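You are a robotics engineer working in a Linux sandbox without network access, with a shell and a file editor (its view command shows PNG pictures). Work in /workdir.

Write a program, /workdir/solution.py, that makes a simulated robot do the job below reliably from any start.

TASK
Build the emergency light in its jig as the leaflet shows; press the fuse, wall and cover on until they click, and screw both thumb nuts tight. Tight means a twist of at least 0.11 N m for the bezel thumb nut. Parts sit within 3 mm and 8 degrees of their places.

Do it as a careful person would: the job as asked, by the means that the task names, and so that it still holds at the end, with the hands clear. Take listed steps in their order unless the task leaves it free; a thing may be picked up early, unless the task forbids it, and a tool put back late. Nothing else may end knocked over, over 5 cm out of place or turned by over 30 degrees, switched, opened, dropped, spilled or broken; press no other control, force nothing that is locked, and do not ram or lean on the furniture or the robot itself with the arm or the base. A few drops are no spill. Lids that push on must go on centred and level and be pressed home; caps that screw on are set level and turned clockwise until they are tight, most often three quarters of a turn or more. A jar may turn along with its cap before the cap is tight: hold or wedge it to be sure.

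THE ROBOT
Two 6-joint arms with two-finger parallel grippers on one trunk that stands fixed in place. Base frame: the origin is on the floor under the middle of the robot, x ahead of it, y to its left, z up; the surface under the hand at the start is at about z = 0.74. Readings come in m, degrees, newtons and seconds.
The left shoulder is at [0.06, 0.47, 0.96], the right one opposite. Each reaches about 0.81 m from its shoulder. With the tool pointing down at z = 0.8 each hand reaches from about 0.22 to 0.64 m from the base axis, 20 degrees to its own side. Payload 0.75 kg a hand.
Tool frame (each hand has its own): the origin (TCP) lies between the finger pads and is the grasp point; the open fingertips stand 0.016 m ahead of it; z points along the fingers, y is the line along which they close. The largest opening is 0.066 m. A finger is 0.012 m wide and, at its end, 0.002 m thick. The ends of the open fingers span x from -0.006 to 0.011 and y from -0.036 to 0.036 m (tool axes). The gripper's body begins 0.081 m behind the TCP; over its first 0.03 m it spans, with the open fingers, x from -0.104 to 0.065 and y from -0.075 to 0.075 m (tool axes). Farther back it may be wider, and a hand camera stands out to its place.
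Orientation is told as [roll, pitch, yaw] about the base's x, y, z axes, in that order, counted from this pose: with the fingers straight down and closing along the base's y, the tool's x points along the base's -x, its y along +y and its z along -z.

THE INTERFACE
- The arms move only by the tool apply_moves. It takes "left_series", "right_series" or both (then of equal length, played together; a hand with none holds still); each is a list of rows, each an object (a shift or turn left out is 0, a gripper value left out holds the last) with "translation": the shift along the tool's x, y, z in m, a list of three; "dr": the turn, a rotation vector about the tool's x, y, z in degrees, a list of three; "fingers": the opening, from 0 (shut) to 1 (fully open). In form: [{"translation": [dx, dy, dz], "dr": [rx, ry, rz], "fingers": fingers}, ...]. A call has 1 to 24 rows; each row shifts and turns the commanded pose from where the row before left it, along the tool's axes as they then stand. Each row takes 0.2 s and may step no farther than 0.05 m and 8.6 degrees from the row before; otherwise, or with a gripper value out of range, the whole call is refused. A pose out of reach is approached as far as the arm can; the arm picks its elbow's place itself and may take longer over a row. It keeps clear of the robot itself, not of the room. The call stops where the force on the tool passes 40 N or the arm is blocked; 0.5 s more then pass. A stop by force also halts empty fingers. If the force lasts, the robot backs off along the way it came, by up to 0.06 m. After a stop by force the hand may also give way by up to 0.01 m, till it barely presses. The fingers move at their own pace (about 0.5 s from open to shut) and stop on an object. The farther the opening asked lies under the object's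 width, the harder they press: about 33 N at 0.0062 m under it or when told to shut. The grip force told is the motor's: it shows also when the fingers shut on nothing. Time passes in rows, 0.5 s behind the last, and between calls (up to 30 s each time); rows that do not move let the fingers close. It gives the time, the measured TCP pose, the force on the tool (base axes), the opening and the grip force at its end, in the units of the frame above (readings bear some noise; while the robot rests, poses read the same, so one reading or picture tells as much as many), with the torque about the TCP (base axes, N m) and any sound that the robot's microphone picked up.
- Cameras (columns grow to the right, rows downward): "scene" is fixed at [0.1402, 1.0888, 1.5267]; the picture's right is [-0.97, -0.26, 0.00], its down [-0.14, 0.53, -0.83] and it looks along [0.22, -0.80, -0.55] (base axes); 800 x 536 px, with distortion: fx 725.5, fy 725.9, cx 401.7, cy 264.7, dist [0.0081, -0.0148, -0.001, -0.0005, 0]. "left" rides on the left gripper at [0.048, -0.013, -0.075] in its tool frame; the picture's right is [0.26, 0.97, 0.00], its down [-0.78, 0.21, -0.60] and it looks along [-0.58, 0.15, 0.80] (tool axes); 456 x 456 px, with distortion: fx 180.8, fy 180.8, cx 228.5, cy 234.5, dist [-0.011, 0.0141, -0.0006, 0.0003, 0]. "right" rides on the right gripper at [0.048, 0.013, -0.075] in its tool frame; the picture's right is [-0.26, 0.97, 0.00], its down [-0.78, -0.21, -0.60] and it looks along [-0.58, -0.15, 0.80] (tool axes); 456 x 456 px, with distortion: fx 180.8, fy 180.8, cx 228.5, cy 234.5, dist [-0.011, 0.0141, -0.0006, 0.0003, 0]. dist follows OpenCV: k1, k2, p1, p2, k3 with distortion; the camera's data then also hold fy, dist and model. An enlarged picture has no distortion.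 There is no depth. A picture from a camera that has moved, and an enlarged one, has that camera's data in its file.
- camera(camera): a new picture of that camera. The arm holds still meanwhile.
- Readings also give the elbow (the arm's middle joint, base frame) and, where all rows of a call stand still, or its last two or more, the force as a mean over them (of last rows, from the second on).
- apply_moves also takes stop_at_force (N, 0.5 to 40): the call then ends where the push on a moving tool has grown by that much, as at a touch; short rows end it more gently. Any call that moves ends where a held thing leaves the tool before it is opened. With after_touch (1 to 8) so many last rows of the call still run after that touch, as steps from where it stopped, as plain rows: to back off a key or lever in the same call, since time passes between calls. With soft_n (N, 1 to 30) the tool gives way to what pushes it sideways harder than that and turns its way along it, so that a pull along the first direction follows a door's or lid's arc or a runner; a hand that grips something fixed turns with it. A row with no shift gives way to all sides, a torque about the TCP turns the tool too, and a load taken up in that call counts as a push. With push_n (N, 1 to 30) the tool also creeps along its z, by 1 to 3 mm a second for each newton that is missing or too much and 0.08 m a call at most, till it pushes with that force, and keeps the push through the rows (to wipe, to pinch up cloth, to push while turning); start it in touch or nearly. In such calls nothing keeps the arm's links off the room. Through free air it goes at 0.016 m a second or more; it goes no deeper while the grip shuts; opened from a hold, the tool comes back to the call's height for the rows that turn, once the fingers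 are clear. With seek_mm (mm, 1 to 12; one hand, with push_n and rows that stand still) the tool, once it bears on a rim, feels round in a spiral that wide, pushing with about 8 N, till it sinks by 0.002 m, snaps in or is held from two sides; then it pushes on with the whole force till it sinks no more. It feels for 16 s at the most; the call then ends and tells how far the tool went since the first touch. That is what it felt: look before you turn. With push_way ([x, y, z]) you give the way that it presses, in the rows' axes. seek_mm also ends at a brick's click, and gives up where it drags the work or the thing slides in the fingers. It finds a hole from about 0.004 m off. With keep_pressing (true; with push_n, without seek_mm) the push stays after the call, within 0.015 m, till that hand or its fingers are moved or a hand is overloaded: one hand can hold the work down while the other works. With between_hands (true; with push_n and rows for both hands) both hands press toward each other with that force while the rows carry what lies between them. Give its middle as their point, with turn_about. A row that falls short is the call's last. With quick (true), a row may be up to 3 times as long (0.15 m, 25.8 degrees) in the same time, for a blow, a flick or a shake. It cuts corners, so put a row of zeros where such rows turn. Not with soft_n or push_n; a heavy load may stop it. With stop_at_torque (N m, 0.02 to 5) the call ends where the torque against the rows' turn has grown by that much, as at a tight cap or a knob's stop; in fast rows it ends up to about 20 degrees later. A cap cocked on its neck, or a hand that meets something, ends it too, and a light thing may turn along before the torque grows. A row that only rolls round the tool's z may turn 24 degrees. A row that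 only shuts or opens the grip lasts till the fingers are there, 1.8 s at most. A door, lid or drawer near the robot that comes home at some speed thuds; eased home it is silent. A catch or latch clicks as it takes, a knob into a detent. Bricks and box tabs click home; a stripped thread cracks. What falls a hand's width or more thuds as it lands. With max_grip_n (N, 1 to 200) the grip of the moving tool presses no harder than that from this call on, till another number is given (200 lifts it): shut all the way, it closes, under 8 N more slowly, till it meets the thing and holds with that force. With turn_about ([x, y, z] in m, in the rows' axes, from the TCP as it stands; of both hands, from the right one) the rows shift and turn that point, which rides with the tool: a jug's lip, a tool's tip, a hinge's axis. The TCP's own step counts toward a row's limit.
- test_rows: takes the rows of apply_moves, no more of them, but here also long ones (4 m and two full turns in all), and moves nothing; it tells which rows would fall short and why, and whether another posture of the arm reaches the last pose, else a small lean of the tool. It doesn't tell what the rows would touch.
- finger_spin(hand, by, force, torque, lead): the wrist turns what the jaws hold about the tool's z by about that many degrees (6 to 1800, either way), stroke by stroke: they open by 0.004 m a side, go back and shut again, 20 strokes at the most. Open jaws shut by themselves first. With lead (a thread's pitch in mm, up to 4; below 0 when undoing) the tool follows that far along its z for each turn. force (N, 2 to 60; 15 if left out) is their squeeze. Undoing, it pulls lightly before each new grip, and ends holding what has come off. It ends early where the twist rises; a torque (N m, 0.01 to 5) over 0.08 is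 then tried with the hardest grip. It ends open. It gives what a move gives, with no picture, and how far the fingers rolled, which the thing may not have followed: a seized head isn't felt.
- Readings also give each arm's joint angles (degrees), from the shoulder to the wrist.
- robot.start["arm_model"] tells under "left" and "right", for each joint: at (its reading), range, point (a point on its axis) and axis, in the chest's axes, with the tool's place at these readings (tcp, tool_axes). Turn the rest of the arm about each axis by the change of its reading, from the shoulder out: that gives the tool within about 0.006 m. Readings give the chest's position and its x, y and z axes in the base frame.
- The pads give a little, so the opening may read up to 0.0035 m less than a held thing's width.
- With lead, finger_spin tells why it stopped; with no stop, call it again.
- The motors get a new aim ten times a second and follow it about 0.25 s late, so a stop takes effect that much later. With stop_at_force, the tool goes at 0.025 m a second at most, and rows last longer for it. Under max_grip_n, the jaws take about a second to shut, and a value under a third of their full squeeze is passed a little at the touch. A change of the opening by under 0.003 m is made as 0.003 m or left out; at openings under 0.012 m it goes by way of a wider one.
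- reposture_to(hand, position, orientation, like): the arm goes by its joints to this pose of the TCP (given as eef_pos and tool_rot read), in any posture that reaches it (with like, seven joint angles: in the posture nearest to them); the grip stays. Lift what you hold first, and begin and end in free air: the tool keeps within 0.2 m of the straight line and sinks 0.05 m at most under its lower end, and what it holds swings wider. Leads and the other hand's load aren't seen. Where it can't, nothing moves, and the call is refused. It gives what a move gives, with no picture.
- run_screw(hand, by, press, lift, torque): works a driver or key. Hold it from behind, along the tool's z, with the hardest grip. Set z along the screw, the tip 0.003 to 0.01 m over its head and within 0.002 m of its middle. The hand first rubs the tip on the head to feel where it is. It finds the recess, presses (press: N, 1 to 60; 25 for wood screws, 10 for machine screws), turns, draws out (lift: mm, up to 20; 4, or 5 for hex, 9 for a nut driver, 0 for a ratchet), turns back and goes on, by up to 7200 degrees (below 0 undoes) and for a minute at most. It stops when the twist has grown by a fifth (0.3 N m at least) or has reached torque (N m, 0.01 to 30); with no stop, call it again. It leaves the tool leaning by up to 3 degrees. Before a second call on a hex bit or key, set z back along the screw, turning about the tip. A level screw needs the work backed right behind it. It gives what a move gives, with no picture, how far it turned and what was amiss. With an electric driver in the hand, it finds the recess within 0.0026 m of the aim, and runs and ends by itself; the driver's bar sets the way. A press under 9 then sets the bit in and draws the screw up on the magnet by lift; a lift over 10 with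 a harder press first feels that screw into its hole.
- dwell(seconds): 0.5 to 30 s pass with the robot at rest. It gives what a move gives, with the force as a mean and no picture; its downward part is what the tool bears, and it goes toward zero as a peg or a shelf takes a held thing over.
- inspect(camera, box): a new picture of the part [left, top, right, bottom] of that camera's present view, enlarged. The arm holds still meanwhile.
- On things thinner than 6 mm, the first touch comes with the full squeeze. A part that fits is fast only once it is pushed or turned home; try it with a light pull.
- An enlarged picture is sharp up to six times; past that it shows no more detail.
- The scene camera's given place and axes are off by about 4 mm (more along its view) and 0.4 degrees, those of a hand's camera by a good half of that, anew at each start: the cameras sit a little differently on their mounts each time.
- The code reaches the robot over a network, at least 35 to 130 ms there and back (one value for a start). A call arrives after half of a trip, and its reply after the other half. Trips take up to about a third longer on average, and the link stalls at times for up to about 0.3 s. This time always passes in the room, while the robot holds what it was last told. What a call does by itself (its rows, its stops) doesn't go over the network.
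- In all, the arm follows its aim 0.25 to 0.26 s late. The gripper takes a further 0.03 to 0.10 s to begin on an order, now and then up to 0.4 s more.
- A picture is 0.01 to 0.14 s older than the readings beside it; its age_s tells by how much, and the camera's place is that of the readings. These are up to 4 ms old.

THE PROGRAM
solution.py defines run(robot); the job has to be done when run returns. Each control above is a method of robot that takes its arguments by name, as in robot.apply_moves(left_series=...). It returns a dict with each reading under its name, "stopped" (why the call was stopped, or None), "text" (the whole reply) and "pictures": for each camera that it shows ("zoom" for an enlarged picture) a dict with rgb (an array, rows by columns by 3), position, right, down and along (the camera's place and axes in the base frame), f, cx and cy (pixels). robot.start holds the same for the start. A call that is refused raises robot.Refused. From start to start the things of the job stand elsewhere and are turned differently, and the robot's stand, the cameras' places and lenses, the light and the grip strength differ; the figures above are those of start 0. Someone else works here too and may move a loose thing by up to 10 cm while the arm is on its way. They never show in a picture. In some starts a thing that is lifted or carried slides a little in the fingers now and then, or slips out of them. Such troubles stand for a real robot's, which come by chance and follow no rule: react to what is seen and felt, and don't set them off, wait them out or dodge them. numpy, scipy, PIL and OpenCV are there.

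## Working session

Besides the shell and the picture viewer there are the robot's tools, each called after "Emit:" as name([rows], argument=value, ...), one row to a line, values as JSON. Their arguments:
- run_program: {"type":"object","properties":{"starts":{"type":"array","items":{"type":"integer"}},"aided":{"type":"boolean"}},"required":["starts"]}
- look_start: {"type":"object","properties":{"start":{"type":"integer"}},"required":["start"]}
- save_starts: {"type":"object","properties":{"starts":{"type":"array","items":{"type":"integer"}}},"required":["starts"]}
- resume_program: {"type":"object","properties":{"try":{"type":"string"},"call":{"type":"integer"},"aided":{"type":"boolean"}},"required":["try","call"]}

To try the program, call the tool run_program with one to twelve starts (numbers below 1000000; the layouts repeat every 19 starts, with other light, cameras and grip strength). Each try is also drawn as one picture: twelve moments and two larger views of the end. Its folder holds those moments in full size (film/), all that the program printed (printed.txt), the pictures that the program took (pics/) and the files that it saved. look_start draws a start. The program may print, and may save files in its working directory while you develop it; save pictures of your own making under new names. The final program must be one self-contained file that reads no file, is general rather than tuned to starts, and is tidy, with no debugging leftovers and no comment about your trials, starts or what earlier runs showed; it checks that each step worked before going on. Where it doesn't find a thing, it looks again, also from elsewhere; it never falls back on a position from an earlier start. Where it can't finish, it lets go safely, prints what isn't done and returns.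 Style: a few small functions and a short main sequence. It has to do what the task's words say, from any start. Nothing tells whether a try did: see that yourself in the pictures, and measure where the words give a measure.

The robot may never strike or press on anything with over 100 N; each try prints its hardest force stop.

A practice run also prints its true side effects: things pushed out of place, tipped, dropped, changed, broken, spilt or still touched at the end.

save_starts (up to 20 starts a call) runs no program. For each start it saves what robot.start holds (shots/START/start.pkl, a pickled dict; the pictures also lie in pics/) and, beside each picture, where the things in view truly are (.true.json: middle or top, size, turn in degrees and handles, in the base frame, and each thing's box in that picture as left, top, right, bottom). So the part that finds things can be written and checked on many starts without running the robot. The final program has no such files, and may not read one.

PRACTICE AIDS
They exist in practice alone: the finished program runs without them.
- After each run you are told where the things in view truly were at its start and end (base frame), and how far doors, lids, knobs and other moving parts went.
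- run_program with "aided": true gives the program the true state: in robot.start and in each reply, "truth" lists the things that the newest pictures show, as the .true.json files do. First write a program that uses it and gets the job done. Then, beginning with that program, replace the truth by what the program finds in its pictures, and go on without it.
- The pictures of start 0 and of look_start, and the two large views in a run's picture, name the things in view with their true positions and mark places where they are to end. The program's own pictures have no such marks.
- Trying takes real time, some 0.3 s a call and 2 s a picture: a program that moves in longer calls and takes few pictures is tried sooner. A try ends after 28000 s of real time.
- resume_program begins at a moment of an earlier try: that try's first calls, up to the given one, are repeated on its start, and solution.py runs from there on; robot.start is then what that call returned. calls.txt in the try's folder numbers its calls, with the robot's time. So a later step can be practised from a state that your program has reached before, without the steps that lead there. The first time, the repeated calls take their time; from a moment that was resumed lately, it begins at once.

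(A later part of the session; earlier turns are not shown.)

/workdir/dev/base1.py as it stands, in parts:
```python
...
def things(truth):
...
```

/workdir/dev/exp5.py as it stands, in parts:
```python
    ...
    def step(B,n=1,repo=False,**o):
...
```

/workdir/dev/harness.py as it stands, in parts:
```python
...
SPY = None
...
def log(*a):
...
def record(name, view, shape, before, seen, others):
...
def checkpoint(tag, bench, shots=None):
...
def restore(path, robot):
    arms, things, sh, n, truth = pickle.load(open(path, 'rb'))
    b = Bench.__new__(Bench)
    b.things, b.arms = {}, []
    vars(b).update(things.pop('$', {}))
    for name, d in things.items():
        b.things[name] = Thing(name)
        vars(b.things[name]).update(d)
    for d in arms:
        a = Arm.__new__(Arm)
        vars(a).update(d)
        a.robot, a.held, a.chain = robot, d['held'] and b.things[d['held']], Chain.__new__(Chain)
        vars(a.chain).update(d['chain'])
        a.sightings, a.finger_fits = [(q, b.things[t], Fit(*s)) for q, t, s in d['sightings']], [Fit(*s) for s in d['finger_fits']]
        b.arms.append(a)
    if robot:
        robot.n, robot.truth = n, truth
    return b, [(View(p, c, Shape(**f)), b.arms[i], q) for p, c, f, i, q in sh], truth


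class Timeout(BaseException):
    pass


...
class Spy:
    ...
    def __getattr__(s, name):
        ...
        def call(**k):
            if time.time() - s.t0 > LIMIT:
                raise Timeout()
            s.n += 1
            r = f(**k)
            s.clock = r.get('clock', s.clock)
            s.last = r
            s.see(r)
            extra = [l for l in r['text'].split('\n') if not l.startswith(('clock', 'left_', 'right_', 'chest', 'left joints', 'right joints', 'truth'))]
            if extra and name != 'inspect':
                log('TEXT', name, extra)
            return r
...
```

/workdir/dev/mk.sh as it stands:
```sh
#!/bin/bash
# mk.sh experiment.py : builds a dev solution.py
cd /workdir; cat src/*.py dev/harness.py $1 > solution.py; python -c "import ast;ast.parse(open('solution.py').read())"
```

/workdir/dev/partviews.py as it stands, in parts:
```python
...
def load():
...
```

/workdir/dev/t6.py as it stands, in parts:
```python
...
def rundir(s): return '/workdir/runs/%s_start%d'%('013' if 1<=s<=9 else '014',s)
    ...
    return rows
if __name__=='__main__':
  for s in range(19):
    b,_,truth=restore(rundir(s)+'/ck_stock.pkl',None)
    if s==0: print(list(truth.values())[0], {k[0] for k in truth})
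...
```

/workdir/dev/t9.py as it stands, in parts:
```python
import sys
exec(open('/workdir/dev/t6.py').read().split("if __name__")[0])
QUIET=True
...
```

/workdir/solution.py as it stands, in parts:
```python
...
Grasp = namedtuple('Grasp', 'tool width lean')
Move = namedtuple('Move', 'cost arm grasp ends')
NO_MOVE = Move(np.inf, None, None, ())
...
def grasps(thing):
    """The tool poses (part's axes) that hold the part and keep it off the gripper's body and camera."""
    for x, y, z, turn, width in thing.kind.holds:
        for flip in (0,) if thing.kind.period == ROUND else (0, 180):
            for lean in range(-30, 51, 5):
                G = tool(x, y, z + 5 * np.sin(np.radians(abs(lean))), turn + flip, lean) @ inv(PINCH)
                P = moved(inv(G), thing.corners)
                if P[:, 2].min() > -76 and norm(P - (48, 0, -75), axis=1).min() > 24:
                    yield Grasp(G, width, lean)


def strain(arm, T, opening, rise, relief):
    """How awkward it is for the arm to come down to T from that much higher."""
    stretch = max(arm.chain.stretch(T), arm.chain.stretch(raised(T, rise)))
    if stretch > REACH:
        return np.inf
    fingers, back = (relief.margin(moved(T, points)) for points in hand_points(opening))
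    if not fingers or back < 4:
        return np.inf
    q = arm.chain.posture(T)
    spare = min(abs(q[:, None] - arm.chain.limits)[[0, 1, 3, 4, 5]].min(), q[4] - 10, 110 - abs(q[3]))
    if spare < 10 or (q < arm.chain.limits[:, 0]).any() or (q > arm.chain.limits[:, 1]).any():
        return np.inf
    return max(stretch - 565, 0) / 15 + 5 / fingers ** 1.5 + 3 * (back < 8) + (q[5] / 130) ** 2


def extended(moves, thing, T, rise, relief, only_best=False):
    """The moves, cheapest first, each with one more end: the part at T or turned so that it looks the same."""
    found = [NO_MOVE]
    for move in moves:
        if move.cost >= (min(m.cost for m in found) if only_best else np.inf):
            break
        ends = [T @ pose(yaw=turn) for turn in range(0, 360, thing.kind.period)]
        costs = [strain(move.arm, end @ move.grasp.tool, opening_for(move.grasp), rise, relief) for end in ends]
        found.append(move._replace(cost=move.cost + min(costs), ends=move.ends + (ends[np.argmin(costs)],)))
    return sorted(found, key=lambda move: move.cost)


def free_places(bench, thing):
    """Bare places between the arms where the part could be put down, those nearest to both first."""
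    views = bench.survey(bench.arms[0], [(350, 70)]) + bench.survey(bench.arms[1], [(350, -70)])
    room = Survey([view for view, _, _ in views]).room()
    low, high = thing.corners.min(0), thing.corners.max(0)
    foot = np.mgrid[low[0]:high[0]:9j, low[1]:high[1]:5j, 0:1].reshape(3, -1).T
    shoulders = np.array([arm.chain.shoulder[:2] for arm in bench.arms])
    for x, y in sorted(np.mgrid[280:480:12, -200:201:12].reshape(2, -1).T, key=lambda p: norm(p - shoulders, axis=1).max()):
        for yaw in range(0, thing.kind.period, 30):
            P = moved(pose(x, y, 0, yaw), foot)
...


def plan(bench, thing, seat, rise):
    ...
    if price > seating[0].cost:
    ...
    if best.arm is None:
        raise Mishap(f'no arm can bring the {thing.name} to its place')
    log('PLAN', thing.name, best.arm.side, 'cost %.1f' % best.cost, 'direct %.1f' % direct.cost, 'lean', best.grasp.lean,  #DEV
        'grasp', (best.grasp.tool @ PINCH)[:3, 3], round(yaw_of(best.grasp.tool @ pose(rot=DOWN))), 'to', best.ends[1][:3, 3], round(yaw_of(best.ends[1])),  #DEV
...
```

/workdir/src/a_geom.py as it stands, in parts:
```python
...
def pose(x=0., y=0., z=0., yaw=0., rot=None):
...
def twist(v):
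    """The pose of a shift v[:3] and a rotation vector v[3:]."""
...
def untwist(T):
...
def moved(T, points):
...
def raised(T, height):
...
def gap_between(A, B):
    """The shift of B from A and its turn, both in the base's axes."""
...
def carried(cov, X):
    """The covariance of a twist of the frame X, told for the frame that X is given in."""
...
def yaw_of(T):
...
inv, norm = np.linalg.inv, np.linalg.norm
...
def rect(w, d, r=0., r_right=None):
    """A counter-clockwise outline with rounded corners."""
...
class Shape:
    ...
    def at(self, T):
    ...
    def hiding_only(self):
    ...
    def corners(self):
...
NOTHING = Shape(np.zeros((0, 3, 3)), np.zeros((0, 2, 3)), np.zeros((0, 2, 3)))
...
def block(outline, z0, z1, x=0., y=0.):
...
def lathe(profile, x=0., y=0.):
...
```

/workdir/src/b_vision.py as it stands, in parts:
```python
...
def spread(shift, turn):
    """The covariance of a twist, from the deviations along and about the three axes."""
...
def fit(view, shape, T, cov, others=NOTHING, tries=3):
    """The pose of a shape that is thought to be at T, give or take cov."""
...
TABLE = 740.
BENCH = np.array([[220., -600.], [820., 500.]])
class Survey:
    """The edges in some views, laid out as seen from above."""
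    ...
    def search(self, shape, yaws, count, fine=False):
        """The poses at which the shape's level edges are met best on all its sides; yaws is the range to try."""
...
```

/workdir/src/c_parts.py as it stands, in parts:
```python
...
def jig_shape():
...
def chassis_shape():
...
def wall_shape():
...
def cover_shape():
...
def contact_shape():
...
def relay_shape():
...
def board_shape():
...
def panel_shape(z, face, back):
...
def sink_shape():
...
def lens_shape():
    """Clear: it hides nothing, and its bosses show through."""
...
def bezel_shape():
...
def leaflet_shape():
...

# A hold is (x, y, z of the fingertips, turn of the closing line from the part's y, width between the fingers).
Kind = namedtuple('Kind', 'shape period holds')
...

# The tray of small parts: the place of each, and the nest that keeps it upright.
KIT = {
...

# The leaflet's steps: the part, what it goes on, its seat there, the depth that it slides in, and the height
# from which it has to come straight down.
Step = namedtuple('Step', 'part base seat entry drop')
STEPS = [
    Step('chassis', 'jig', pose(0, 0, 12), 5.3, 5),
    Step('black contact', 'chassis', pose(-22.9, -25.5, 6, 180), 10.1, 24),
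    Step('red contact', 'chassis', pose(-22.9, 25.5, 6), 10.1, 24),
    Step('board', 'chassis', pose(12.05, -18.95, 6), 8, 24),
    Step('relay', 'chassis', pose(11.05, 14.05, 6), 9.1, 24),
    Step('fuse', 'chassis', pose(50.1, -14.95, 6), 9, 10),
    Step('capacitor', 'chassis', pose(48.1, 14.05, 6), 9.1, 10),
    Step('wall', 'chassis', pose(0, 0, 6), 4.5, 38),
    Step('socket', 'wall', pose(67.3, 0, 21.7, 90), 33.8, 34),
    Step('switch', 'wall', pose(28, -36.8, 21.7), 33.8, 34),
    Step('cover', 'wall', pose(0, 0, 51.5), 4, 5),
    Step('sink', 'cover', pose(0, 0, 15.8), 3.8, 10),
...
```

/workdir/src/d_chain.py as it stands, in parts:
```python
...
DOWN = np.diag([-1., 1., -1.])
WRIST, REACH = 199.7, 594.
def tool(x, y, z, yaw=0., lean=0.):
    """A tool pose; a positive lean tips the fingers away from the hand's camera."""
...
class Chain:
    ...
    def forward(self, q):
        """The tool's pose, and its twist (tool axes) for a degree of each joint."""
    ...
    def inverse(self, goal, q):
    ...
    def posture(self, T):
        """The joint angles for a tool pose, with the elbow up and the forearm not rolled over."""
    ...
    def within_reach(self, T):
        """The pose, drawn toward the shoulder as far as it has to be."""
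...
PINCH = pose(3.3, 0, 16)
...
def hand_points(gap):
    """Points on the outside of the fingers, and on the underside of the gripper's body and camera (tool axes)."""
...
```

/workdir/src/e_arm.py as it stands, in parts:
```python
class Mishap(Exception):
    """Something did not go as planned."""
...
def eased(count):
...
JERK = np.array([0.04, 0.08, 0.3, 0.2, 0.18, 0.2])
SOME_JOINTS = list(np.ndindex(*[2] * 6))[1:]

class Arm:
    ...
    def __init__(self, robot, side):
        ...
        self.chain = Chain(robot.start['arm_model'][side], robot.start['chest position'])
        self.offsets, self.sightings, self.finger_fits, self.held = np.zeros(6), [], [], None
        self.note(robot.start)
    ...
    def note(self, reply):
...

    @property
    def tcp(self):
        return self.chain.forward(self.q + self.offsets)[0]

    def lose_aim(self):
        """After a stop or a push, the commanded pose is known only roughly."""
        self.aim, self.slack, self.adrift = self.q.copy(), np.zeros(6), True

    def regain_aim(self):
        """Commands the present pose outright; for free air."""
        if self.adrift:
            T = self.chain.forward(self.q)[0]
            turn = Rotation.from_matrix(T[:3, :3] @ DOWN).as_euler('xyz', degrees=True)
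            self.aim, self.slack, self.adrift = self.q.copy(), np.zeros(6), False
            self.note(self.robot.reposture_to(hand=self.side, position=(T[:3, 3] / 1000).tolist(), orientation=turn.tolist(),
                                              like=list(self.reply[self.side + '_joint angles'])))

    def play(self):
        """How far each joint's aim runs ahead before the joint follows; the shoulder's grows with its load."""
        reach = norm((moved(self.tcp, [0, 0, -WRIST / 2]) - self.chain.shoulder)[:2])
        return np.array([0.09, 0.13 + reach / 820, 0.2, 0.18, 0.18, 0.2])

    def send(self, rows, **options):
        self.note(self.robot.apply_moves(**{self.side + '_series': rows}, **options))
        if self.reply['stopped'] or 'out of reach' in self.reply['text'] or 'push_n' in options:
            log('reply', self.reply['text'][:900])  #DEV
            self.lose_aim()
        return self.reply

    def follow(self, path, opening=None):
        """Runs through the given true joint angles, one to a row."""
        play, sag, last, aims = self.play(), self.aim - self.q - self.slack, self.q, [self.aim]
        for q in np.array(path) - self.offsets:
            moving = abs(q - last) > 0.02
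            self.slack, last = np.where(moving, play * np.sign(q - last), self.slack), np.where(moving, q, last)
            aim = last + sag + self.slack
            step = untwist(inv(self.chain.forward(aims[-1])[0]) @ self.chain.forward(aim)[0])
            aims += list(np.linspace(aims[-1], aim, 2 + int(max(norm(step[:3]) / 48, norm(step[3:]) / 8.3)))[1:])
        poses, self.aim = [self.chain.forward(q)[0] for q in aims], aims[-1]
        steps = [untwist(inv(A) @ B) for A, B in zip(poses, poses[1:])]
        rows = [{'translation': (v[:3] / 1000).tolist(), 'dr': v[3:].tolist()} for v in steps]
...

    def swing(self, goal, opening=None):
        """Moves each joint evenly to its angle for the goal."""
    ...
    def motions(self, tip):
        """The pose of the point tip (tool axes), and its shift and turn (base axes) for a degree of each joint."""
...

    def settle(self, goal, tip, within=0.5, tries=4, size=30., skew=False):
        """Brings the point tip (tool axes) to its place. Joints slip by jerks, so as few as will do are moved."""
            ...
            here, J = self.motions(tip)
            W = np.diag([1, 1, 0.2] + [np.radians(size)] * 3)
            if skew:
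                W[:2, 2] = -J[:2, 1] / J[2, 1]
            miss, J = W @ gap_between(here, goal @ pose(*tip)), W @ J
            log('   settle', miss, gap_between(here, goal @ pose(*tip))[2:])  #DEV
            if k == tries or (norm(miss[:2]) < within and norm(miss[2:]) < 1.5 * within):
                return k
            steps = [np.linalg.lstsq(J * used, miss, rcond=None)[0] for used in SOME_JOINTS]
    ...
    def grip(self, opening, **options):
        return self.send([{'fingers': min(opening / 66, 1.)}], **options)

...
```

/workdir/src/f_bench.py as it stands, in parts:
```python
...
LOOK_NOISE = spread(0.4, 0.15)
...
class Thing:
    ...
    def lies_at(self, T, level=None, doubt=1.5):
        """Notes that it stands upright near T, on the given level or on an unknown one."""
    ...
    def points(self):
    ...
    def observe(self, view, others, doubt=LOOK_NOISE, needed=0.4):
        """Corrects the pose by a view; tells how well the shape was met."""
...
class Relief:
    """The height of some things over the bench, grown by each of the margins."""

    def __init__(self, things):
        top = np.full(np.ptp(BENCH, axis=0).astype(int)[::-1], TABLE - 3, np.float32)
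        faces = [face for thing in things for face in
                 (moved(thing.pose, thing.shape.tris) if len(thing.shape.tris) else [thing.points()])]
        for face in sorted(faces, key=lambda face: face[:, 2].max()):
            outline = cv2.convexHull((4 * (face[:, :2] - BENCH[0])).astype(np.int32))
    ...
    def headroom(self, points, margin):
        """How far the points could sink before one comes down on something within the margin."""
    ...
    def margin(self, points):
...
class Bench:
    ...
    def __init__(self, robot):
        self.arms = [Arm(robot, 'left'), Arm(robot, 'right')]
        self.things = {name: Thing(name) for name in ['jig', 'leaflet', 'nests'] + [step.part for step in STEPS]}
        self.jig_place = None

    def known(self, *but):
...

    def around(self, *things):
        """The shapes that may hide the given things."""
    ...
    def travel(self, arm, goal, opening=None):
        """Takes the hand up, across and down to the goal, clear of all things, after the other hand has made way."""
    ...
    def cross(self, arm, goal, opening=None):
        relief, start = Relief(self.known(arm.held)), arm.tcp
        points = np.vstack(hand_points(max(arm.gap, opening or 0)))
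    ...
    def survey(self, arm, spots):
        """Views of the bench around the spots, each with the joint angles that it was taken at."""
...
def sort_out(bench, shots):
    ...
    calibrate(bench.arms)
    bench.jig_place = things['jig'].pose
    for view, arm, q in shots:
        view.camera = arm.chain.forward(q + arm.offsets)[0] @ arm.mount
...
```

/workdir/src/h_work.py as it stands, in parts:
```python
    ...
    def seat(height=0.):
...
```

```bash
cd /workdir; python - <<'E'
p='src/f_bench.py';s=open(p).read()
s=s.replace('''    """The height of some things over the bench, grown by each of the margins."""

    def __init__(self, things):
        top = np.full(np.ptp(BENCH, axis=0).astype(int)[::-1], TABLE - 3, np.float32)
        faces = [face for thing in things for face in
                 (moved(thing.pose, thing.shape.tris) if len(thing.shape.tris) else [thing.points()])]
''','''    """The height over the bench of some things at their poses, grown by each of the margins."""

    def __init__(self, poses):
        top = np.full(np.ptp(BENCH, axis=0).astype(int)[::-1], TABLE - 3, np.float32)
        faces = [face for thing, T in poses.items()
                 for face in moved(T, thing.shape.tris if len(thing.shape.tris) else [thing.corners])]
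''')
s=s.replace('''    def around(self, *things):''','''    def seat(self, part):
        """Where a part is to end, by the pose of what it goes on."""
        base = self.things[STEPS[part].base]
        return (base.pose if base.built else self.seat(base.name)) @ STEPS[part].seat

    def relief(self, but, built=()):
        """The bench without one thing, as it will be when the named parts are built in too."""
        poses = {thing: self.seat(thing.name) if thing.name in built else thing.pose for thing in self.known(but)}
        return Relief(poses)

    def around(self, *things):''')
s=s.replace("Relief(self.known(arm.held))","self.relief(arm.held)")
s=s.replace("['jig', 'leaflet', 'nests'] + [step.part for step in STEPS]","['jig', 'leaflet', 'nests', *STEPS]")
open(p,'w').write(s)
p='src/c_parts.py';s=open(p).read()
import re
s=s.replace("'part base seat entry drop')\nSTEPS = [","'base seat entry drop')\nSTEPS = {")
s=re.sub(r"    Step\(('[a-z ]+'), ",r"    \1: Step(",s)
s=s.rstrip()[:-1]+'}\n'
s=s.replace('''# The leaflet's steps: the part, what it goes on, its seat there, the depth that it slides in, and the height
# from which it has to come straight down.''','''# The leaflet's steps: what each part goes on, its seat there, the depth that it slides in, and the height from
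# which it has to come straight down.''')
open(p,'w').write(s)
E
cat > src/g_plan.py <<'E'


# ---------------------------------------------------------------- choosing arm and grasp

Grasp = namedtuple('Grasp', 'tool width cost')
Move = namedtuple('Move', 'cost arm grasp ends')
NO_MOVE = Move(np.inf, None, None, ())
DETOUR = 10


def opening_for(grasp):
    return max(grasp.width + 8, 13)


def grasps(thing):
    """The tool poses (part's axes) that hold the part and keep it off the gripper's body and camera."""
    for x, y, z, turn, width, cost in thing.kind.holds:
        for flip in (0,) if thing.kind.period == ROUND else (0, 180):
            for lean in range(-30, 51, 5):
                G = tool(x, y, z + 5 * np.sin(np.radians(abs(lean))), turn + flip, lean) @ inv(PINCH)
                P = moved(inv(G), thing.corners)
                if P[:, 2].min() > -76 and norm(P - (48, 0, -75), axis=1).min() > 24:
                    yield Grasp(G, width, cost + ((lean - 10) / 20) ** 2)


def all_moves(bench, thing):
    return sorted((Move(grasp.cost, arm, grasp, ()) for arm in bench.arms for grasp in grasps(thing)),
                  key=lambda move: move.cost)


def strain(arm, T, opening, rise, relief):
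    """How awkward it is for the arm to come down to T from that much higher."""
    stretch = max(arm.chain.stretch(T), arm.chain.stretch(raised(T, rise)))
    if stretch > REACH:
        return np.inf
    fingers, back = (relief.margin(moved(T, points)) for points in hand_points(opening))
    if not fingers or back < 4:
        return np.inf
    q = arm.chain.posture(T)
    spare = np.minimum(q - arm.offsets - arm.chain.limits[:, 0], arm.chain.limits[:, 1] - q + arm.offsets)
    if (spare < (10, 2, 10, 70, 10, 10)).any() or q[4] < 18:
        return np.inf
    return max(stretch - 565, 0) / 15 + 5 / fingers ** 1.5 + 3 * (back < 8) + (q[5] / 130) ** 2 + 3 / spare[1]


def extended(moves, thing, T, rise, relief, only_best=False):
    """The moves, cheapest first, each with one more end: the part at T or turned so that it looks the same."""
    found = [NO_MOVE]
    for move in moves:
        if move.cost >= (min(m.cost for m in found) if only_best else np.inf):
            break
        ends = [T @ pose(yaw=turn) for turn in range(0, 360, thing.kind.period)]
        costs = [strain(move.arm, end @ move.grasp.tool, opening_for(move.grasp), rise, relief) for end in ends]
        found.append(move._replace(cost=move.cost + min(costs), ends=move.ends + (ends[np.argmin(costs)],)))
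    return sorted(found, key=lambda move: move.cost)


def fetching_cost(bench, thing, relief):
    return extended(all_moves(bench, thing), thing, thing.pose, 20, relief, True)[0].cost


def free_places(bench, thing):
    """Bare places between the arms where the part could be put down, those nearest to both first."""
    views = bench.survey(bench.arms[0], [(350, 70)]) + bench.survey(bench.arms[1], [(350, -70)])
    room = Survey([view for view, _, _ in views]).room()
    low, high = thing.corners.min(0), thing.corners.max(0)
    foot = np.mgrid[low[0]:high[0]:9j, low[1]:high[1]:5j, 0:1].reshape(3, -1).T
    shoulders = np.array([arm.chain.shoulder[:2] for arm in bench.arms])
    for x, y in sorted(np.mgrid[280:480:12, -200:201:12].reshape(2, -1).T, key=lambda p: norm(p - shoulders, axis=1).max()):
        for yaw in range(0, thing.kind.period, 30):
            P = moved(pose(x, y, 0, yaw), foot)
            if P[:, 0].min() > 275 and room[tuple((P[:, :2] - BENCH[0]).astype(int).T[::-1])].min() > 12:
                yield pose(x, y, TABLE + 2, yaw)


def plan(bench, thing):
    """The next move of a part: straight to its seat, or to a place from where it can be brought there when it is due."""
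    now, due = bench.relief(thing), bench.relief(thing, list(STEPS)[:list(STEPS).index(thing.name)])
    moves = all_moves(bench, thing)
    seating = extended(moves, thing, bench.seat(thing.name), STEPS[thing.name].drop + 10, due)
    direct = extended(seating, thing, thing.pose, 20, due, True)[0]
    best, price = direct._replace(ends=direct.ends[::-1]), direct.cost - DETOUR
    if price > seating[0].cost:
        fetching = extended(moves, thing, thing.pose, 20, now)
        places = list(free_places(bench, thing))
        for place in places[::1 + len(places) // 80]:
            first = extended(fetching, thing, place, 20, now, True)[0]
            second = extended(seating, thing, place, 20, due, True)[0] if first.cost < price else NO_MOVE
            if first.cost + second.cost < price:
                best, price = first, first.cost + second.cost
    if best.arm is None:
        raise Mishap(f'no arm can bring the {thing.name} to its place')
    log('PLAN', thing.name, best.arm.side, 'cost %.1f' % best.cost, 'direct %.1f' % direct.cost, 'lean', round(np.degrees(np.arcsin(-best.grasp.tool[2, 0]))),  #DEV
        'grasp', (best.grasp.tool @ PINCH)[:3, 3], round(yaw_of(best.grasp.tool @ pose(rot=DOWN))), 'to', best.ends[1][:3, 3], round(yaw_of(best.ends[1])),  #DEV
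        'stretch', [round(best.arm.chain.stretch(e @ best.grasp.tool)) for e in best.ends],  #DEV
        'room', [[due.margin(moved(e @ best.grasp.tool, p)) for p in hand_points(opening_for(best.grasp))] for e in best.ends])  #DEV
    return best


def in_the_shade(bench, part):
    """The loose parts that the hands could hardly reach once this one is built in."""
    near = [t for t in bench.known(bench.things[part])
            if t.name in STEPS and not t.built and norm((t.pose - bench.seat(part))[:2, 3]) < 260]
    return [t for t in near
            if fetching_cost(bench, t, bench.relief(t, [part])) > fetching_cost(bench, t, bench.relief(t)) + DETOUR]
E
python - <<'E'
p='/workdir/src/c_parts.py';s=open(p).read()
a=s.index("# A hold is");b=s.index("# The tray of small parts")
s=s[:a]+'''# A hold: where the fingertips are, the turn of the closing line from the part's y, the width between the fingers,
# and how much worse it is than the best.
Hold = namedtuple('Hold', 'x y z turn width cost', defaults=[0])
Kind = namedtuple('Kind', 'shape period holds')
ROUND = 15
KINDS = {
    'jig': Kind(jig_shape(), 360, []),
    'leaflet': Kind(leaflet_shape(), 360, []),
    'chassis': Kind(chassis_shape(), 360, [Hold(-17, 0, 18.5, 0, 36), Hold(-28.15, 0, 17.5, 90, 40.4)]),
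    'contact': Kind(contact_shape(), 360, [Hold(0, 0, 27, 90, 13.7), Hold(0, 0, 28.5, 0, 7.8)]),
    'board': Kind(board_shape(), 360, [Hold(-7, -2.2, 14, 0, 7.1)]),
    'relay': Kind(relay_shape(), 360, [Hold(0, 0, 12, 0, 27.2), Hold(0, 0, 12, 90, 27.9)]),
    'fuse': Kind(block(rect(12.8, 10.7), 0, 22.3) + block(rect(12.8, 10.7), 22.3, 23.8), 180,
                 [Hold(0, 0, 13, 0, 10.7), Hold(0, 0, 13, 90, 12.8)]),
    'capacitor': Kind(lathe([(0, 0), (16, 0), (16, 25.2), (14.4, 26), (12.1, 26), (12.1, 26.05), (0, 26.05)]), ROUND,
                      [Hold(0, 0, 13, 0, 16)]),
    'wall': Kind(wall_shape(), 360, [Hold(0, -36.8, 38, 0, 3.4), Hold(0, 36.8, 38, 0, 3.4), Hold(-67.3, 0, 38, 90, 3.4, 8)]),
    'switch': Kind(panel_shape(17.4, 22.7, 18.1), 360, [Hold(0, 0, 29.5, 0, 3.1)]),
    'socket': Kind(panel_shape(15.2, 14.1, 9.3), 360, [Hold(0, 0, 24.5, 0, 7.4)]),
    'cover': Kind(cover_shape(), 360, [Hold(x, 0, 8, 0, 50.2, abs(x) / 18) for x in (0, -18, 18)]
                  + [Hold(x, 0, 35, turn, 11.5, 14) for x in (-56, 56) for turn in (45, 90, 135)]),
    'sink': Kind(sink_shape(), 180, [Hold(x, 0, 6, 0, 44, abs(x) / 12) for x in (0, -12, 12)]),
    'led': Kind(lathe([(0, 0), (24, 0), (24, 14), (23, 14.5), (15.7, 14.5), (15.7, 16), (0, 16)]), ROUND,
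                [Hold(0, 0, 6, 0, 24)]),
    'cup': Kind(lathe([(35.2, 0), (37.1, 13.7), (39.1, 24), (35.5, 24), (30.6, 14), (29.7, 0)]), ROUND,
                [Hold(0, 0, 10, 0, 38)]),
    'lens': Kind(lens_shape(), 180, [Hold(x, 0, 5, 0, 43.7, abs(x) / 24) for x in (0, -12, 12, -24, 24)]),
    'bezel': Kind(bezel_shape(), 180, [Hold(x, 0, 2.5, 0, 51.8, abs(x) / 24) for x in (0, -12, 12, -24, 24)]
                  + [Hold(x, 0, 3, 90, 27, 14) for x in (-51.5, 51.5)]),
    'nut': Kind(lathe([(0, 0), (8.9, 0), (8.9, 8.1), (17.8, 8.1), (17.8, 18.9), (15.6, 20), (5.6, 20), (5.6, 8)]), ROUND,
                [Hold(0, 0, 8, 0, 17.8)]),
}

'''+s[b:]
open(p,'w').write(s)
E
cat > dev/t5.py <<'E'
import sys
exec(open('/workdir/dev/t6.py').read().split("if __name__")[0])
QUIET=True
def free_places(bench,thing):
    r=bench.relief(None);low, high = thing.corners.min(0), thing.corners.max(0)
    foot = np.mgrid[low[0]:high[0]:9j, low[1]:high[1]:5j, 0:1].reshape(3, -1).T
    shoulders = np.array([arm.chain.shoulder[:2] for arm in bench.arms])
    for x, y in sorted(np.mgrid[280:480:12, -200:201:12].reshape(2, -1).T, key=lambda p: norm(p - shoulders, axis=1).max()):
        for yaw in range(0, thing.kind.period, 30):
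            P = moved(pose(x, y, 740, yaw), foot)
            if P[:, 0].min() > 275 and r.headroom(P,8)>0: yield pose(x, y, TABLE + 2, yaw)
short=lambda n:n.replace('left ','l').replace('right ','r')[:4]
tell=lambda m:'%s%d(%.0f)'%(m.arm.side[0].upper(),round(np.degrees(np.arcsin(-m.grasp.tool[2, 0]))),m.cost)
for s in map(int,sys.argv[1:]):
    b,_,_=restore(rundir(s)+'/ck_stock.pkl',None);T=b.things;t0=time.time()
    out=[]
    for part in STEPS:
        t=T[part];seat=b.seat(part)
        txt=short(part)+':'
        try:
            m=plan(b,t)
            if norm((m.ends[1]-seat)[:3,3])>1: txt+=tell(m)+'>';t.pose=m.ends[1]
            for o in in_the_shade(b,part):
                txt+='['+short(o.name);m=plan(b,o);o.pose=m.ends[1];txt+=tell(m)+']'
            txt+=tell(plan(b,t))
        except Mishap: txt+='FAIL'
        t.pose=seat;t.built=True;out.append(txt)
    print(s,' '.join(out),'%.0fs'%(time.time()-t0),flush=True)
E
export OMP_NUM_THREADS=1 OPENBLAS_NUM_THREADS=1
(timeout 560 python dev/t5.py 4 7 8 9 0 > /tmp/o1 2>&1 &  timeout 560 python dev/t5.py 13 15 16 18 >/tmp/o2 2>&1; wait); cat /tmp/o1 /tmp/o2
```

```text
4 chas:L15(1) blac:R10(2) red :R20(1) boar:R5(1) rela:R10(1) fuse:R5(1) capa:R5(1) wall:[lensL25(2)]L15(2) sock:R5(2) swit:R10(1) cove:L15(3) sink:L15(3) lled:L15(2) rled:L25(3) lcup:L15(1) rcup:L25(2) lens:R15(1) beze:R15(1) lnut:R20(2) rnut:R10(1) 50s
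7 chas:L25(3) blac:R15(2) red :R25(3) boar:R10(2) rela:R15(2) fuse:R5(1) capa:R10(1) wall:L25(2) sock:R5(2) swit:R10(2) cove:L20(5) sink:L-30(9) lled:L25(3) rled:L30(4) lcup:R35(7) rcup:L30(4) lens:R20(1) beze:R20(2) lnut:R25(2) rnut:R10(1) 41s
8 chas:L30(3) blac:R40(6) red :R10(1)>L35(3) boar:R35(4) rela:R40(7) fuse:R25(3) capa:R25(2) wall:[rcupL45(5)]L25(2) sock:R25(3) swit:R30(3) cove:L20(7) sink:L35(5) lled:L25(3) rled:L30(3) lcup:L25(2) rcup:R35(3) lens:L30(4) beze:R35(6) lnut:R45(6) rnut:R25(2) 47s
9 chas:L25(3) blac:R15(2) red :R30(3) boar:R10(2) rela:R15(2) fuse:R5(1) capa:R10(1) wall:[sinkL35(5)]L25(2) sock:R5(2) swit:R10(2) cove:L20(5) sink:R15(2) lled:L25(3) rled:L30(4) lcup:R20(1) rcup:L30(4) lens:L35(4) beze:R20(2) lnut:R30(3) rnut:R10(1) 42s
0 chas:L10(2) blac:R30(3) red :L40(5) boar:R25(2) rela:R30(4) fuse:R15(2) capa:R15(2) wall:L15(1) sock:R15(2) swit:R15(2) cove:L20(3) sink:R25(4) lled:L20(3) rled:L25(3) lcup:L20(1) rcup:R35(3) lens:L30(3) beze:R35(4) lnut:R40(4) rnut:R15(1) 39s
13 chas:L40(6) blac:R5(2) red :R20(2) boar:R5(2) rela:R10(2) fuse:R5(1) capa:R5(1) wall:L35(5) sock:R5(2) swit:R5(1) cove:L-5(2)>L35(7) sink:R25(3) lled:L35(5) rled:L40(6) lcup:R15(1) rcup:L40(10) lens:R30(5) beze:R15(1) lnut:R20(1) rnut:R10(1) 44s
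15 chas:L5(1)>R10(1) blac:R5(2) red :R15(1) boar:R10(2) rela:R10(2) fuse:R5(1) capa:R10(1) wall:L5(1)>R20(1) sock:R5(1) swit:R-5(2) cove:L40(6)>R15(3) sink:[lcupR30(4)]R25(3) lled:L40(4)>R10(2) rled:L35(3)>R0(2) lcup:R10(1) rcup:R45(7) lens:R15(1) beze:R15(2) lnut:R20(1) rnut:R10(1) 64s
16 chas:L40(5) blac:R5(2) red :R5(1) boar:R5(2) rela:R5(2) fuse:R0(2) capa:R5(1) wall:L40(5) sock:R5(1) swit:R5(1) cove:L40(6) sink:R10(1) lled:L35(5) rled:L45(7) lcup:R10(1) rcup:R30(2) lens:L45(9) beze:R15(15)>R10(1) lnut:R5(1) rnut:R5(1) 44s
18 chas:L10(1) blac:R30(4) red :R40(6) boar:R25(3) rela:R30(4) fuse:R15(2) capa:R20(2) wall:[rcupL30(3)]L10(2) sock:R20(3) swit:R20(2) cove:L15(3) sink:L15(2) lled:L15(2) rled:L20(3) lcup:L15(1) rcup:R25(2) lens:L25(2) beze:R35(4) lnut:R40(4) rnut:R20(1) 51s
```

```bash
cd /workdir; python - <<'E'
p='src/e_arm.py';s=open(p).read()
a=s.index("    def lose_aim");b=s.index("    def swing")
s=s[:a]+'''    @property
    def rest(self):
        """The true joint angles that the arm would come to if it touched nothing."""
        return self.aim - self.sag - self.slack + self.offsets

    def lose_aim(self):
        """After a stop, the commanded pose is known only roughly."""
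        self.aim, self.sag, self.slack, self.adrift = self.q.copy(), np.zeros(6), np.zeros(6), True

    def regain_aim(self):
        """Commands the present pose outright; for free air."""
        if self.adrift:
            T = self.chain.forward(self.q)[0]
            turn = Rotation.from_matrix(T[:3, :3] @ DOWN).as_euler('xyz', degrees=True)
            self.aim, self.slack, self.adrift = self.q.copy(), np.zeros(6), False
            self.note(self.robot.reposture_to(hand=self.side, position=(T[:3, 3] / 1000).tolist(), orientation=turn.tolist(),
                                              like=list(self.reply[self.side + '_joint angles'])))

    def play(self):
        """How far each joint's aim runs ahead before the joint follows; the shoulder's grows with its load."""
        reach = norm((moved(self.tcp, [0, 0, -WRIST / 2]) - self.chain.shoulder)[:2])
        return np.array([0.09, 0.13 + reach / 820, 0.2, 0.18, 0.18, 0.2])

    def send(self, rows, **options):
        reply = self.robot.apply_moves(**{self.side + '_series': rows}, **options)
        self.note(reply)
        self.heard += reply.get('sound') or ''
        if reply['stopped'] or 'out of reach' in reply['text']:
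            self.lose_aim()
            raise Mishap(f"the {self.side} arm stopped: {reply['stopped'] or 'out of reach'}")

    def command(self, aims, opening=None):
        """Sends the motors' aims, one to a row."""
        path = [self.aim]
        for aim in aims:
            step = untwist(inv(self.chain.forward(path[-1])[0]) @ self.chain.forward(aim)[0])
            path += list(np.linspace(path[-1], aim, 2 + int(max(norm(step[:3]) / 48, norm(step[3:]) / 8.3)))[1:])
        poses, self.aim = [self.chain.forward(q)[0] for q in path], path[-1]
        steps = [untwist(inv(A) @ B) for A, B in zip(poses, poses[1:])]
        rows = [{'translation': (v[:3] / 1000).tolist(), 'dr': v[3:].tolist()} for v in steps]
        if opening is not None:
            rows[0]['fingers'] = min(opening / 66, 1.)
        for first in range(0, len(rows), 24):
            self.send(rows[first:first + 24])

    def follow(self, path, opening=None, touching=False):
        """Runs through the given true joint angles. Unless it is touching something, the arm shows how much it sags."""
        if not touching:
            self.sag = self.aim - self.q - self.slack
        play, last, aims = self.play(), self.rest, []
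        for q in path:
            moving = abs(q - last) > 0.02
            self.slack, last = np.where(moving, play * np.sign(q - last), self.slack), np.where(moving, q, last)
            aims.append(last - self.offsets + self.sag + self.slack)
        self.command(aims, opening)

    def trace(self, poses, opening=None, touching=False):
        path = [self.q + self.offsets]
        for T in poses:
            path.append(self.chain.inverse(self.chain.within_reach(T), path[-1]))
        self.follow(path[1:], opening, touching)

    def line(self, goal, pace=22., opening=None, touching=False):
        """Moves the tool straight, by pace millimetres a row."""
        start = self.chain.forward(self.rest)[0] if touching else self.tcp
        way = gap_between(start, goal)
        rows = 2 + int(np.ceil(max(norm(way[:3]) / pace, norm(way[3:]) / 5)))
        self.trace([pose(*(start[:3, 3] + t * way[:3]), rot=twist(t * way)[:3, :3] @ start[:3, :3]) for t in eased(rows)],
                   opening, touching)

    def wiggle(self, goal, drop, radius, turns=2, touching=False):
        """Comes down to the goal in small circles, so that a part finds its lead-in and does not wedge."""
        t = np.arange(1, 8 * turns + 1) / (8 * turns)
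        around = radius * np.minimum(1, 4 - 4 * t) * np.exp(2j * np.pi * turns * t)
        heights = drop * np.maximum(0, 1 - 1.5 * t)
        self.trace([pose(c.real, c.imag, z) @ goal for c, z in zip(around, heights)], touching=touching)

    def press(self, force, tip):
        """Presses straight down with the point tip (tool axes), by the give of each joint from where it stands."""
        torque = np.degrees(self.motions(tip)[1][2]) * -force / 1000
        self.slack = self.play() * np.clip(torque / 0.3, -1, 1)
        aim = self.q + self.sag + self.slack + np.degrees(torque / STIFFNESS)
        self.command([self.aim + t * (aim - self.aim) for t in (0.4, 0.8, 1)])

'''+s[b:]
s=s.replace("SOME_JOINTS =","STIFFNESS = np.array([100, 300, 300, 90, 115, 9])\nSOME_JOINTS =")
s=s.replace("self.offsets, self.sightings, self.finger_fits, self.held = np.zeros(6), [], [], None","self.offsets, self.sightings, self.finger_fits, self.held, self.heard = np.zeros(6), [], [], None, ''")
s=s.replace('''    def settle(self, goal, tip, within=0.5, tries=4, size=30., skew=False):''','''    def settle(self, goal, tip, within, height=2.5, size=30., tries=2):''')
s=s.replace('''            W = np.diag([1, 1, 0.2] + [np.radians(size)] * 3)
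            if skew:
                W[:2, 2] = -J[:2, 1] / J[2, 1]
''','''            W = np.diag([1, 1, within / height] + [np.radians(size)] * 3)
''')
s=s.replace("""norm(miss[2:]) < 1.5 * within):
                return k""","""norm(miss[2:]) < 1.3 * within):
                return""")
s=s.replace("        return self.send([{'fingers'","        self.send([{'fingers'")
open(p,'w').write(s)
E
grep -rn "sound\|click\|thud" runs/009_start0/log.txt runs/020_start0/log.txt | head; grep -n "TEXT" runs/020_start0/log.txt | head -5; python - <<'E'
import pickle
d=pickle.load(open('/workdir/shots/0/start.pkl','rb'));print(d.keys())
a=pickle.load(open('/workdir/runs/014_start0/ck_stock.pkl','rb'))[0][0];print(a['reply'].keys());print(a['reply']['text'])
E
```

```text
5:[101 120] TEXT apply_moves ['stops so far: 1, the hardest at 44 N', 'stopped in row 4 (right hand): the force on the tool passed its limit at 44 N (the readings are from after the stop); the commanded pose is now the measured one']
29:[102 121] TEXT apply_moves ['stops so far: 1, the hardest at 44 N']
30:[103 122] TEXT reposture_to ['stops so far: 1, the hardest at 44 N']
31:[104 126] TEXT apply_moves ['stops so far: 1, the hardest at 44 N']
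32:[105 127] TEXT apply_moves ['stops so far: 1, the hardest at 44 N']
dict_keys(['stopped', 'text', 'clock', 'left_eef_pos', 'left_tool_rot', 'left_ft_force', 'left_moment', 'left_finger_gap', 'left_grip_force', 'left_joint angles', 'left_elbow', 'right_eef_pos', 'right_tool_rot', 'right_ft_force', 'right_moment', 'right_finger_gap', 'right_grip_force', 'right_joint angles', 'right_elbow', 'chest position', 'chest axes', 'pictures', 'arm_model'])
dict_keys(['stopped', 'text', 'clock', 'left_eef_pos', 'left_tool_rot', 'left_ft_force', 'left_moment', 'left_finger_gap', 'left_grip_force', 'left_joint angles', 'left_elbow', 'right_eef_pos', 'right_tool_rot', 'right_ft_force', 'right_moment', 'right_finger_gap', 'right_grip_force', 'right_joint angles', 'right_elbow', "left joints allow a turn about the tool's z of", 'chest position', 'chest axes', 'truth'])
clock: 103.1
left_eef_pos: [0.6093, 0.3382, 0.9603]
left_tool_rot: [-2.6, -11.0, -2.9]
left_ft_force: [-15.6, 3.4, -3.5]
left_moment: [0.1, 0.08, 0.02]
left_finger_gap: 0.0657
left_grip_force: 0.0
left_joint angles: [13.3, 36.4, 0.0, 55.5, 0.6, 76.8, 10.0]
left_elbow: [0.28, 0.418, 1.1662]
right_eef_pos: [0.2981, -0.4216, 0.9837]
right_tool_rot: [-0.1, -1.4, -0.6]
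right_ft_force: [4.0, 0.7, -0.3]
right_moment: [-0.03, 0.06, 0.02]
right_finger_gap: 0.0659
right_grip_force: 0.0
right_joint angles: [11.8, -20.9, 0.0, 126.0, -0.4, 73.7, 12.4]
right_elbow: [0.0102, -0.48, 1.262]
left joints allow a turn about the tool's z of: [180.0, -160.0]
chest position: [0.0001, 0.0001, 0.9598]
chest axes: [[1.0, 0.0, 0.0], [0.0, 1.0, 0.0], [0.0, 0.0, 1.0]]
```

```bash
cd /workdir; python - <<'E'
p='src/e_arm.py';s=open(p).read()
s=s.replace("self.held, self.heard = np.zeros(6), [], [], None, ''","self.held, self.clicks = np.zeros(6), [], [], None, 0")
s=s.replace("self.heard += reply.get('sound') or ''","self.clicks += 'click' in reply['text']")
open(p,'w').write(s)
p='src/f_bench.py';s=open(p).read()
s=s.replace("        self.jig_place = None\n","").replace("    bench.jig_place = things['jig'].pose\n","")
open(p,'w').write(s)
p='dev/harness.py';s=open(p).read()
s=s.replace("'right joints', 'truth'))]","'right joints', 'truth', 'stops so far'))]")
s=s.replace("        vars(a).update(d)\n","        vars(a).update(dict(clicks=0, sag=np.zeros(6)), **d)\n")
s=s.replace("class Timeout(",'''TRUE = {'chassis': 'light chassis', 'sink': 'heat sink', 'lens': 'lamp lens', 'cup': 'reflector cup', 'led': 'led module', 'bezel': 'lens bezel',
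        'red contact': 'red battery contact', 'black contact': 'black battery contact', 'relay': 'changeover relay', 'board': 'charger board',
        'capacitor': 'capacitor', 'switch': 'switch panel', 'socket': 'socket panel', 'wall': 'housing wall', 'cover': 'lamp cover', 'fuse': 'fuse', 'nut': 'nut', 'jig': 'jig'}


def truth_of(thing):
    key = TRUE.get(thing.name) or TRUE[thing.name.split()[-1]]
    c = [t for t in SPY.last.get('truth') or [] if key in t['name']]
    if c:
        t = min(c, key=lambda t: norm(np.array(t['centre'][:2]) * 1000 - thing.pose[:2, 3]))
        return np.array(t['centre']) * 1000, 'yaw', t['yaw'], 'tilt', t.get('tilt'), t['foot_top_z']


class Timeout(''')
open(p,'w').write(s)
E
cat > src/h_work.py <<'E'


# ---------------------------------------------------------------- looking at the work

FRAME = ('jig', 'chassis', 'wall', 'cover', 'sink')
FIRM_HOLD = spread([0.5, 0.25, 0.5], [0.7, 1, 0.7])
LOOSE_HOLD = spread([3, 0.5, 4], [2, 6, 2])


def look_at(bench, arm, thing, doubt=0.):
    """Looks whether a thing lies where it is thought to, and notes just where."""
    view = arm.look(thing.points(), 8 + 2 * doubt)
    return thing.observe(view, bench.around(thing), LOOK_NOISE + spread([doubt, doubt, 0], [0, 0, doubt])) >= 0.4


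def look_at_work(bench, arm, points, afresh=False):
    """A view of the points, by which the jig with all that is built in it is put right for this arm's posture."""
    view, jig = arm.look(points, 25 if afresh else 12), bench.things['jig']
    built = [thing for thing in bench.known() if thing.built]
    shape = sum(((t.shape if t.name in FRAME else t.shape.hiding_only()).at(inv(jig.pose) @ t.pose) for t in built), NOTHING)
    held = arm.held.shape.at(arm.tcp @ arm.held.in_hand) if arm.held else NOTHING
    guess = pose(*jig.pose[:2, 3], TABLE, yaw_of(jig.pose)) if afresh else jig.pose
    doubt = spread([2.5, 2.5, 1.2], [0.3, 0.3, 1]) if afresh else spread([0.7, 0.7, 0.5], [0.15, 0.15, 0.4])
    seen = fit(view, shape, guess, carried(doubt, inv(guess) @ pose(*np.mean(points, 0))), held)
    record('work', view, shape, guess, seen, held)  #DEV
    if seen.match > 0.3:
        shift = seen.pose @ inv(jig.pose)
        for thing in built:
            thing.pose = shift @ thing.pose
    return view


def look_at_held(bench, arm, view):
    """Corrects where the part sits in the fingers, be it where it was or slid a little."""
    thing = arm.held
    thing.pose, frame = arm.tcp @ thing.in_hand, inv(thing.in_hand) @ PINCH
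    fits = [fit(view, thing.shape, thing.pose, carried(cov, frame), bench.around(thing)) for cov in (FIRM_HOLD, LOOSE_HOLD)]
    seen = fits[int(fits[1].match > fits[0].match + 0.06)]
    record('held ' + thing.name, view, thing.shape, thing.pose, seen, bench.around(thing))  #DEV
    log('   held', [round(float(f.match), 2) for f in fits], untwist(inv(thing.pose) @ fits[1].pose))  #DEV
    if seen.match > 0.3:
        thing.pose, thing.in_hand = seen.pose, inv(arm.tcp) @ seen.pose


def look_at_seated(bench, arm, thing):
    """Notes how a part sits that has just been let go; tells how far its foot is off the seat."""
    seat, others = bench.seat(thing.name), bench.around(thing)
    view = look_at_work(bench, arm, thing.points())
    seat, others = bench.seat(thing.name), bench.around(thing)
    turn = pose(yaw=round(yaw_of(inv(seat) @ thing.pose) / thing.kind.period) * thing.kind.period)
    fits = [fit(view, thing.shape, seat, spread([0.4, 0.4, 0.5], 0.7), others),
            fit(view, thing.shape, raised(seat, 3), spread([0.5, 0.5, 4], 1.5), others),
            fit(view, thing.shape, thing.pose @ inv(turn), spread(1.5, 3), others)]
    seen = max(fits, key=lambda f: f.match + 0.05 * (f is fits[0]))
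    record('seated ' + thing.name, view, thing.shape, seat, seen, others)  #DEV
    log('   seated', [(round(float(f.match), 2), untwist(inv(seat) @ f.pose)) for f in fits], truth_of(thing), truth_of(bench.things['chassis']))  #DEV
    thing.pose, thing.cov = seen.pose, spread(0.5, 0.7)
    foot = thing.corners[thing.corners[:, 2] < 1]
    return abs(moved(inv(seat) @ thing.pose, foot)[:, 2]).max() if seen.match > 0.3 else np.inf


# ---------------------------------------------------------------- picking up and putting down

def pick(bench, thing, move):
    arm, grasp, tip = move.arm, move.grasp, PINCH[:3, 3]
    thing.pose = move.ends[0]
    depth = thing.corners[:, 2].max() - (grasp.tool @ PINCH)[2, 3]

    def hold(height=0.):
        return raised(thing.pose @ grasp.tool, height)

    bench.travel(arm, hold(depth + 40), 66)
    if not look_at(bench, arm, thing, 3):
        raise Mishap(f'the {thing.name} is not where it was')
    arm.line(hold(min(depth, 20) + 8), opening=opening_for(grasp))
    look_at(bench, arm, thing)
    arm.settle(hold(min(depth, 20) + 6), tip, 1.2, 4)
    arm.line(hold(0.5), 10)
    arm.settle(hold(), tip, 0.9, 1.2, tries=3)
    look_at(bench, arm, thing)
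    slip = untwist(inv(arm.tcp @ PINCH) @ hold() @ PINCH)
    arm.grip(0)
    log('  gripped', thing.name, 'gap %.1f' % arm.gap, 'width', grasp.width, 'slip', slip, arm.reply[arm.side + '_grip_force'])  #DEV
    if not -4.5 < arm.gap - grasp.width < 2.5:
        raise Mishap(f'the fingers missed the {thing.name}')
    thing.in_hand = PINCH @ twist(slip * [1, 0, 1, 0, 1, 0]) @ inv(grasp.tool @ PINCH)
    arm.held, thing.built = thing, False


def let_go(arm, grasp):
    thing, arm.held = arm.held, None
    arm.press(0, PINCH[:3, 3])
    thing.pose = arm.tcp @ thing.in_hand
    arm.grip(opening_for(grasp))
    arm.line(raised(arm.tcp, 35), 12, touching=True)


def set_down(bench, move):
    arm, thing, place = move.arm, move.arm.held, move.ends[1]
    bench.travel(arm, raised(place, 25) @ inv(thing.in_hand))
    look_at_held(bench, arm, arm.look(moved(arm.tcp @ thing.in_hand, thing.corners)))
    arm.line(raised(place, 9) @ inv(thing.in_hand))
    arm.settle(raised(place, 8) @ inv(thing.in_hand), thing.in_hand[:3, 3], 2, 5, 80)
    arm.line(raised(place, -6) @ inv(thing.in_hand), 4)
    let_go(arm, move.grasp)
    thing.lies_at(thing.pose)
    if not look_at(bench, arm, thing, 1):
        raise Mishap(f'the {thing.name} did not stay where it was put')


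def insert(bench, move):
    """Brings the held part down into its seat; where it lands on a rim, it is lifted and aimed anew."""
    arm, thing = move.arm, move.arm.held
    step, size = STEPS[thing.name], max(thing.corners[:, 0].max(), 20)
    turn = pose(yaw=yaw_of(inv(bench.seat(thing.name)) @ move.ends[1]))

    def goal(height):
        return raised(bench.seat(thing.name) @ turn, height) @ inv(thing.in_hand)

    def height():
        log('    at', gap_between(bench.seat(thing.name) @ turn, arm.tcp @ thing.in_hand), arm.reply[arm.side + '_ft_force'])  #DEV
        return (arm.tcp @ thing.in_hand - bench.seat(thing.name))[2, 3]

    def look(afresh=False):
        mouth = moved(raised(bench.seat(thing.name), step.entry), thing.corners * [1, 1, 0])
        look_at_held(bench, arm, look_at_work(bench, arm, np.r_[moved(arm.tcp @ thing.in_hand, thing.corners), mouth], afresh))

    bench.travel(arm, goal(step.drop + 22))
    look(afresh=True)
    if step.drop > step.entry + 5:
        arm.line(goal(step.drop + 6))
        arm.settle(goal(step.drop + 5), thing.in_hand[:3, 3], 1.2, 4, size)
    for attempt in range(8):
        arm.line(goal(step.entry + 7), 10, touching=attempt > 0)
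        look()
        arm.settle(goal(step.entry + 4), thing.in_hand[:3, 3], 0.8, 3, size)
        arm.wiggle(goal(step.entry - 6), 8, 1.3 + 0.15 * attempt)
        if height() < step.entry - 2.5:
            break
    else:
        raise Mishap(f'the {thing.name} does not go in')
    log('  ENTERED', thing.name, 'attempt', attempt)  #DEV
    if step.entry > 3:
        arm.wiggle(goal(-5), step.entry - 1, 0.5, 1 + (step.entry > 12), touching=True)
    clicks = arm.clicks
    for force in (8, 14, 20, 26, 30) if step.clicks else (5, 8):
        if arm.clicks > clicks or (height() < 1 and not step.clicks):
            break
        arm.press(force, PINCH[:3, 3])
    log('  INSERT', thing.name, height(), 'clicks', arm.clicks - clicks)  #DEV
    look()


def move_nearer(bench, thing, move):
    pick(bench, thing, move)
    set_down(bench, move)


def fit_part(bench, part):
    thing = bench.things[part]
    move = plan(bench, thing)
    if norm((move.ends[1] - bench.seat(part))[:3, 3]) > 1:
        move_nearer(bench, thing, move)
    for other in in_the_shade(bench, part):
        move_nearer(bench, other, plan(bench, other))
    move = plan(bench, thing)
    pick(bench, thing, move)
    checkpoint('held ' + part, bench)  #DEV
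    insert(bench, move)
    let_go(move.arm, move.grasp)
    off = look_at_seated(bench, move.arm, thing)
    log('RESULT', part, 'off %.1f' % off)  #DEV
    thing.built = True
E
python - <<'E'
p='/workdir/src/c_parts.py';s=open(p).read()
s=s.replace("'base seat entry drop')","'base seat entry drop clicks', defaults=[False])")
s=s.replace("pose(50.1, -14.95, 6), 9, 10)","pose(50.1, -14.95, 6), 9, 10, True)").replace("pose(0, 0, 6), 4.5, 38)","pose(0, 0, 6), 4.5, 38, True)").replace("pose(0, 0, 51.5), 4, 5)","pose(0, 0, 51.5), 4, 5, True)")
s=s.replace("# which it has to come straight down.","# which it has to come straight down; and whether it clicks.")
open(p,'w').write(s)
E
cat > dev/exp11.py <<'E'
LIMIT=2400
import re
def rundir(s): return '/workdir/runs/%s_start%d'%('013' if 1<=s<=9 else '014',s)
def dev_run(robot):
    s=int(re.search(r'start(\d+)',os.getcwd()).group(1)) if 'start' in os.getcwd() else 0
    print(os.getcwd())
    bench,_,_=restore(rundir(s)+'/ck_stock.pkl',robot)
    for part in list(STEPS)[:18]:
        checkpoint(part,bench)
        fit_part(bench,part)
    checkpoint('nuts',bench)
E
dev/mk.sh dev/exp11.py
```

```text
(no output)
```

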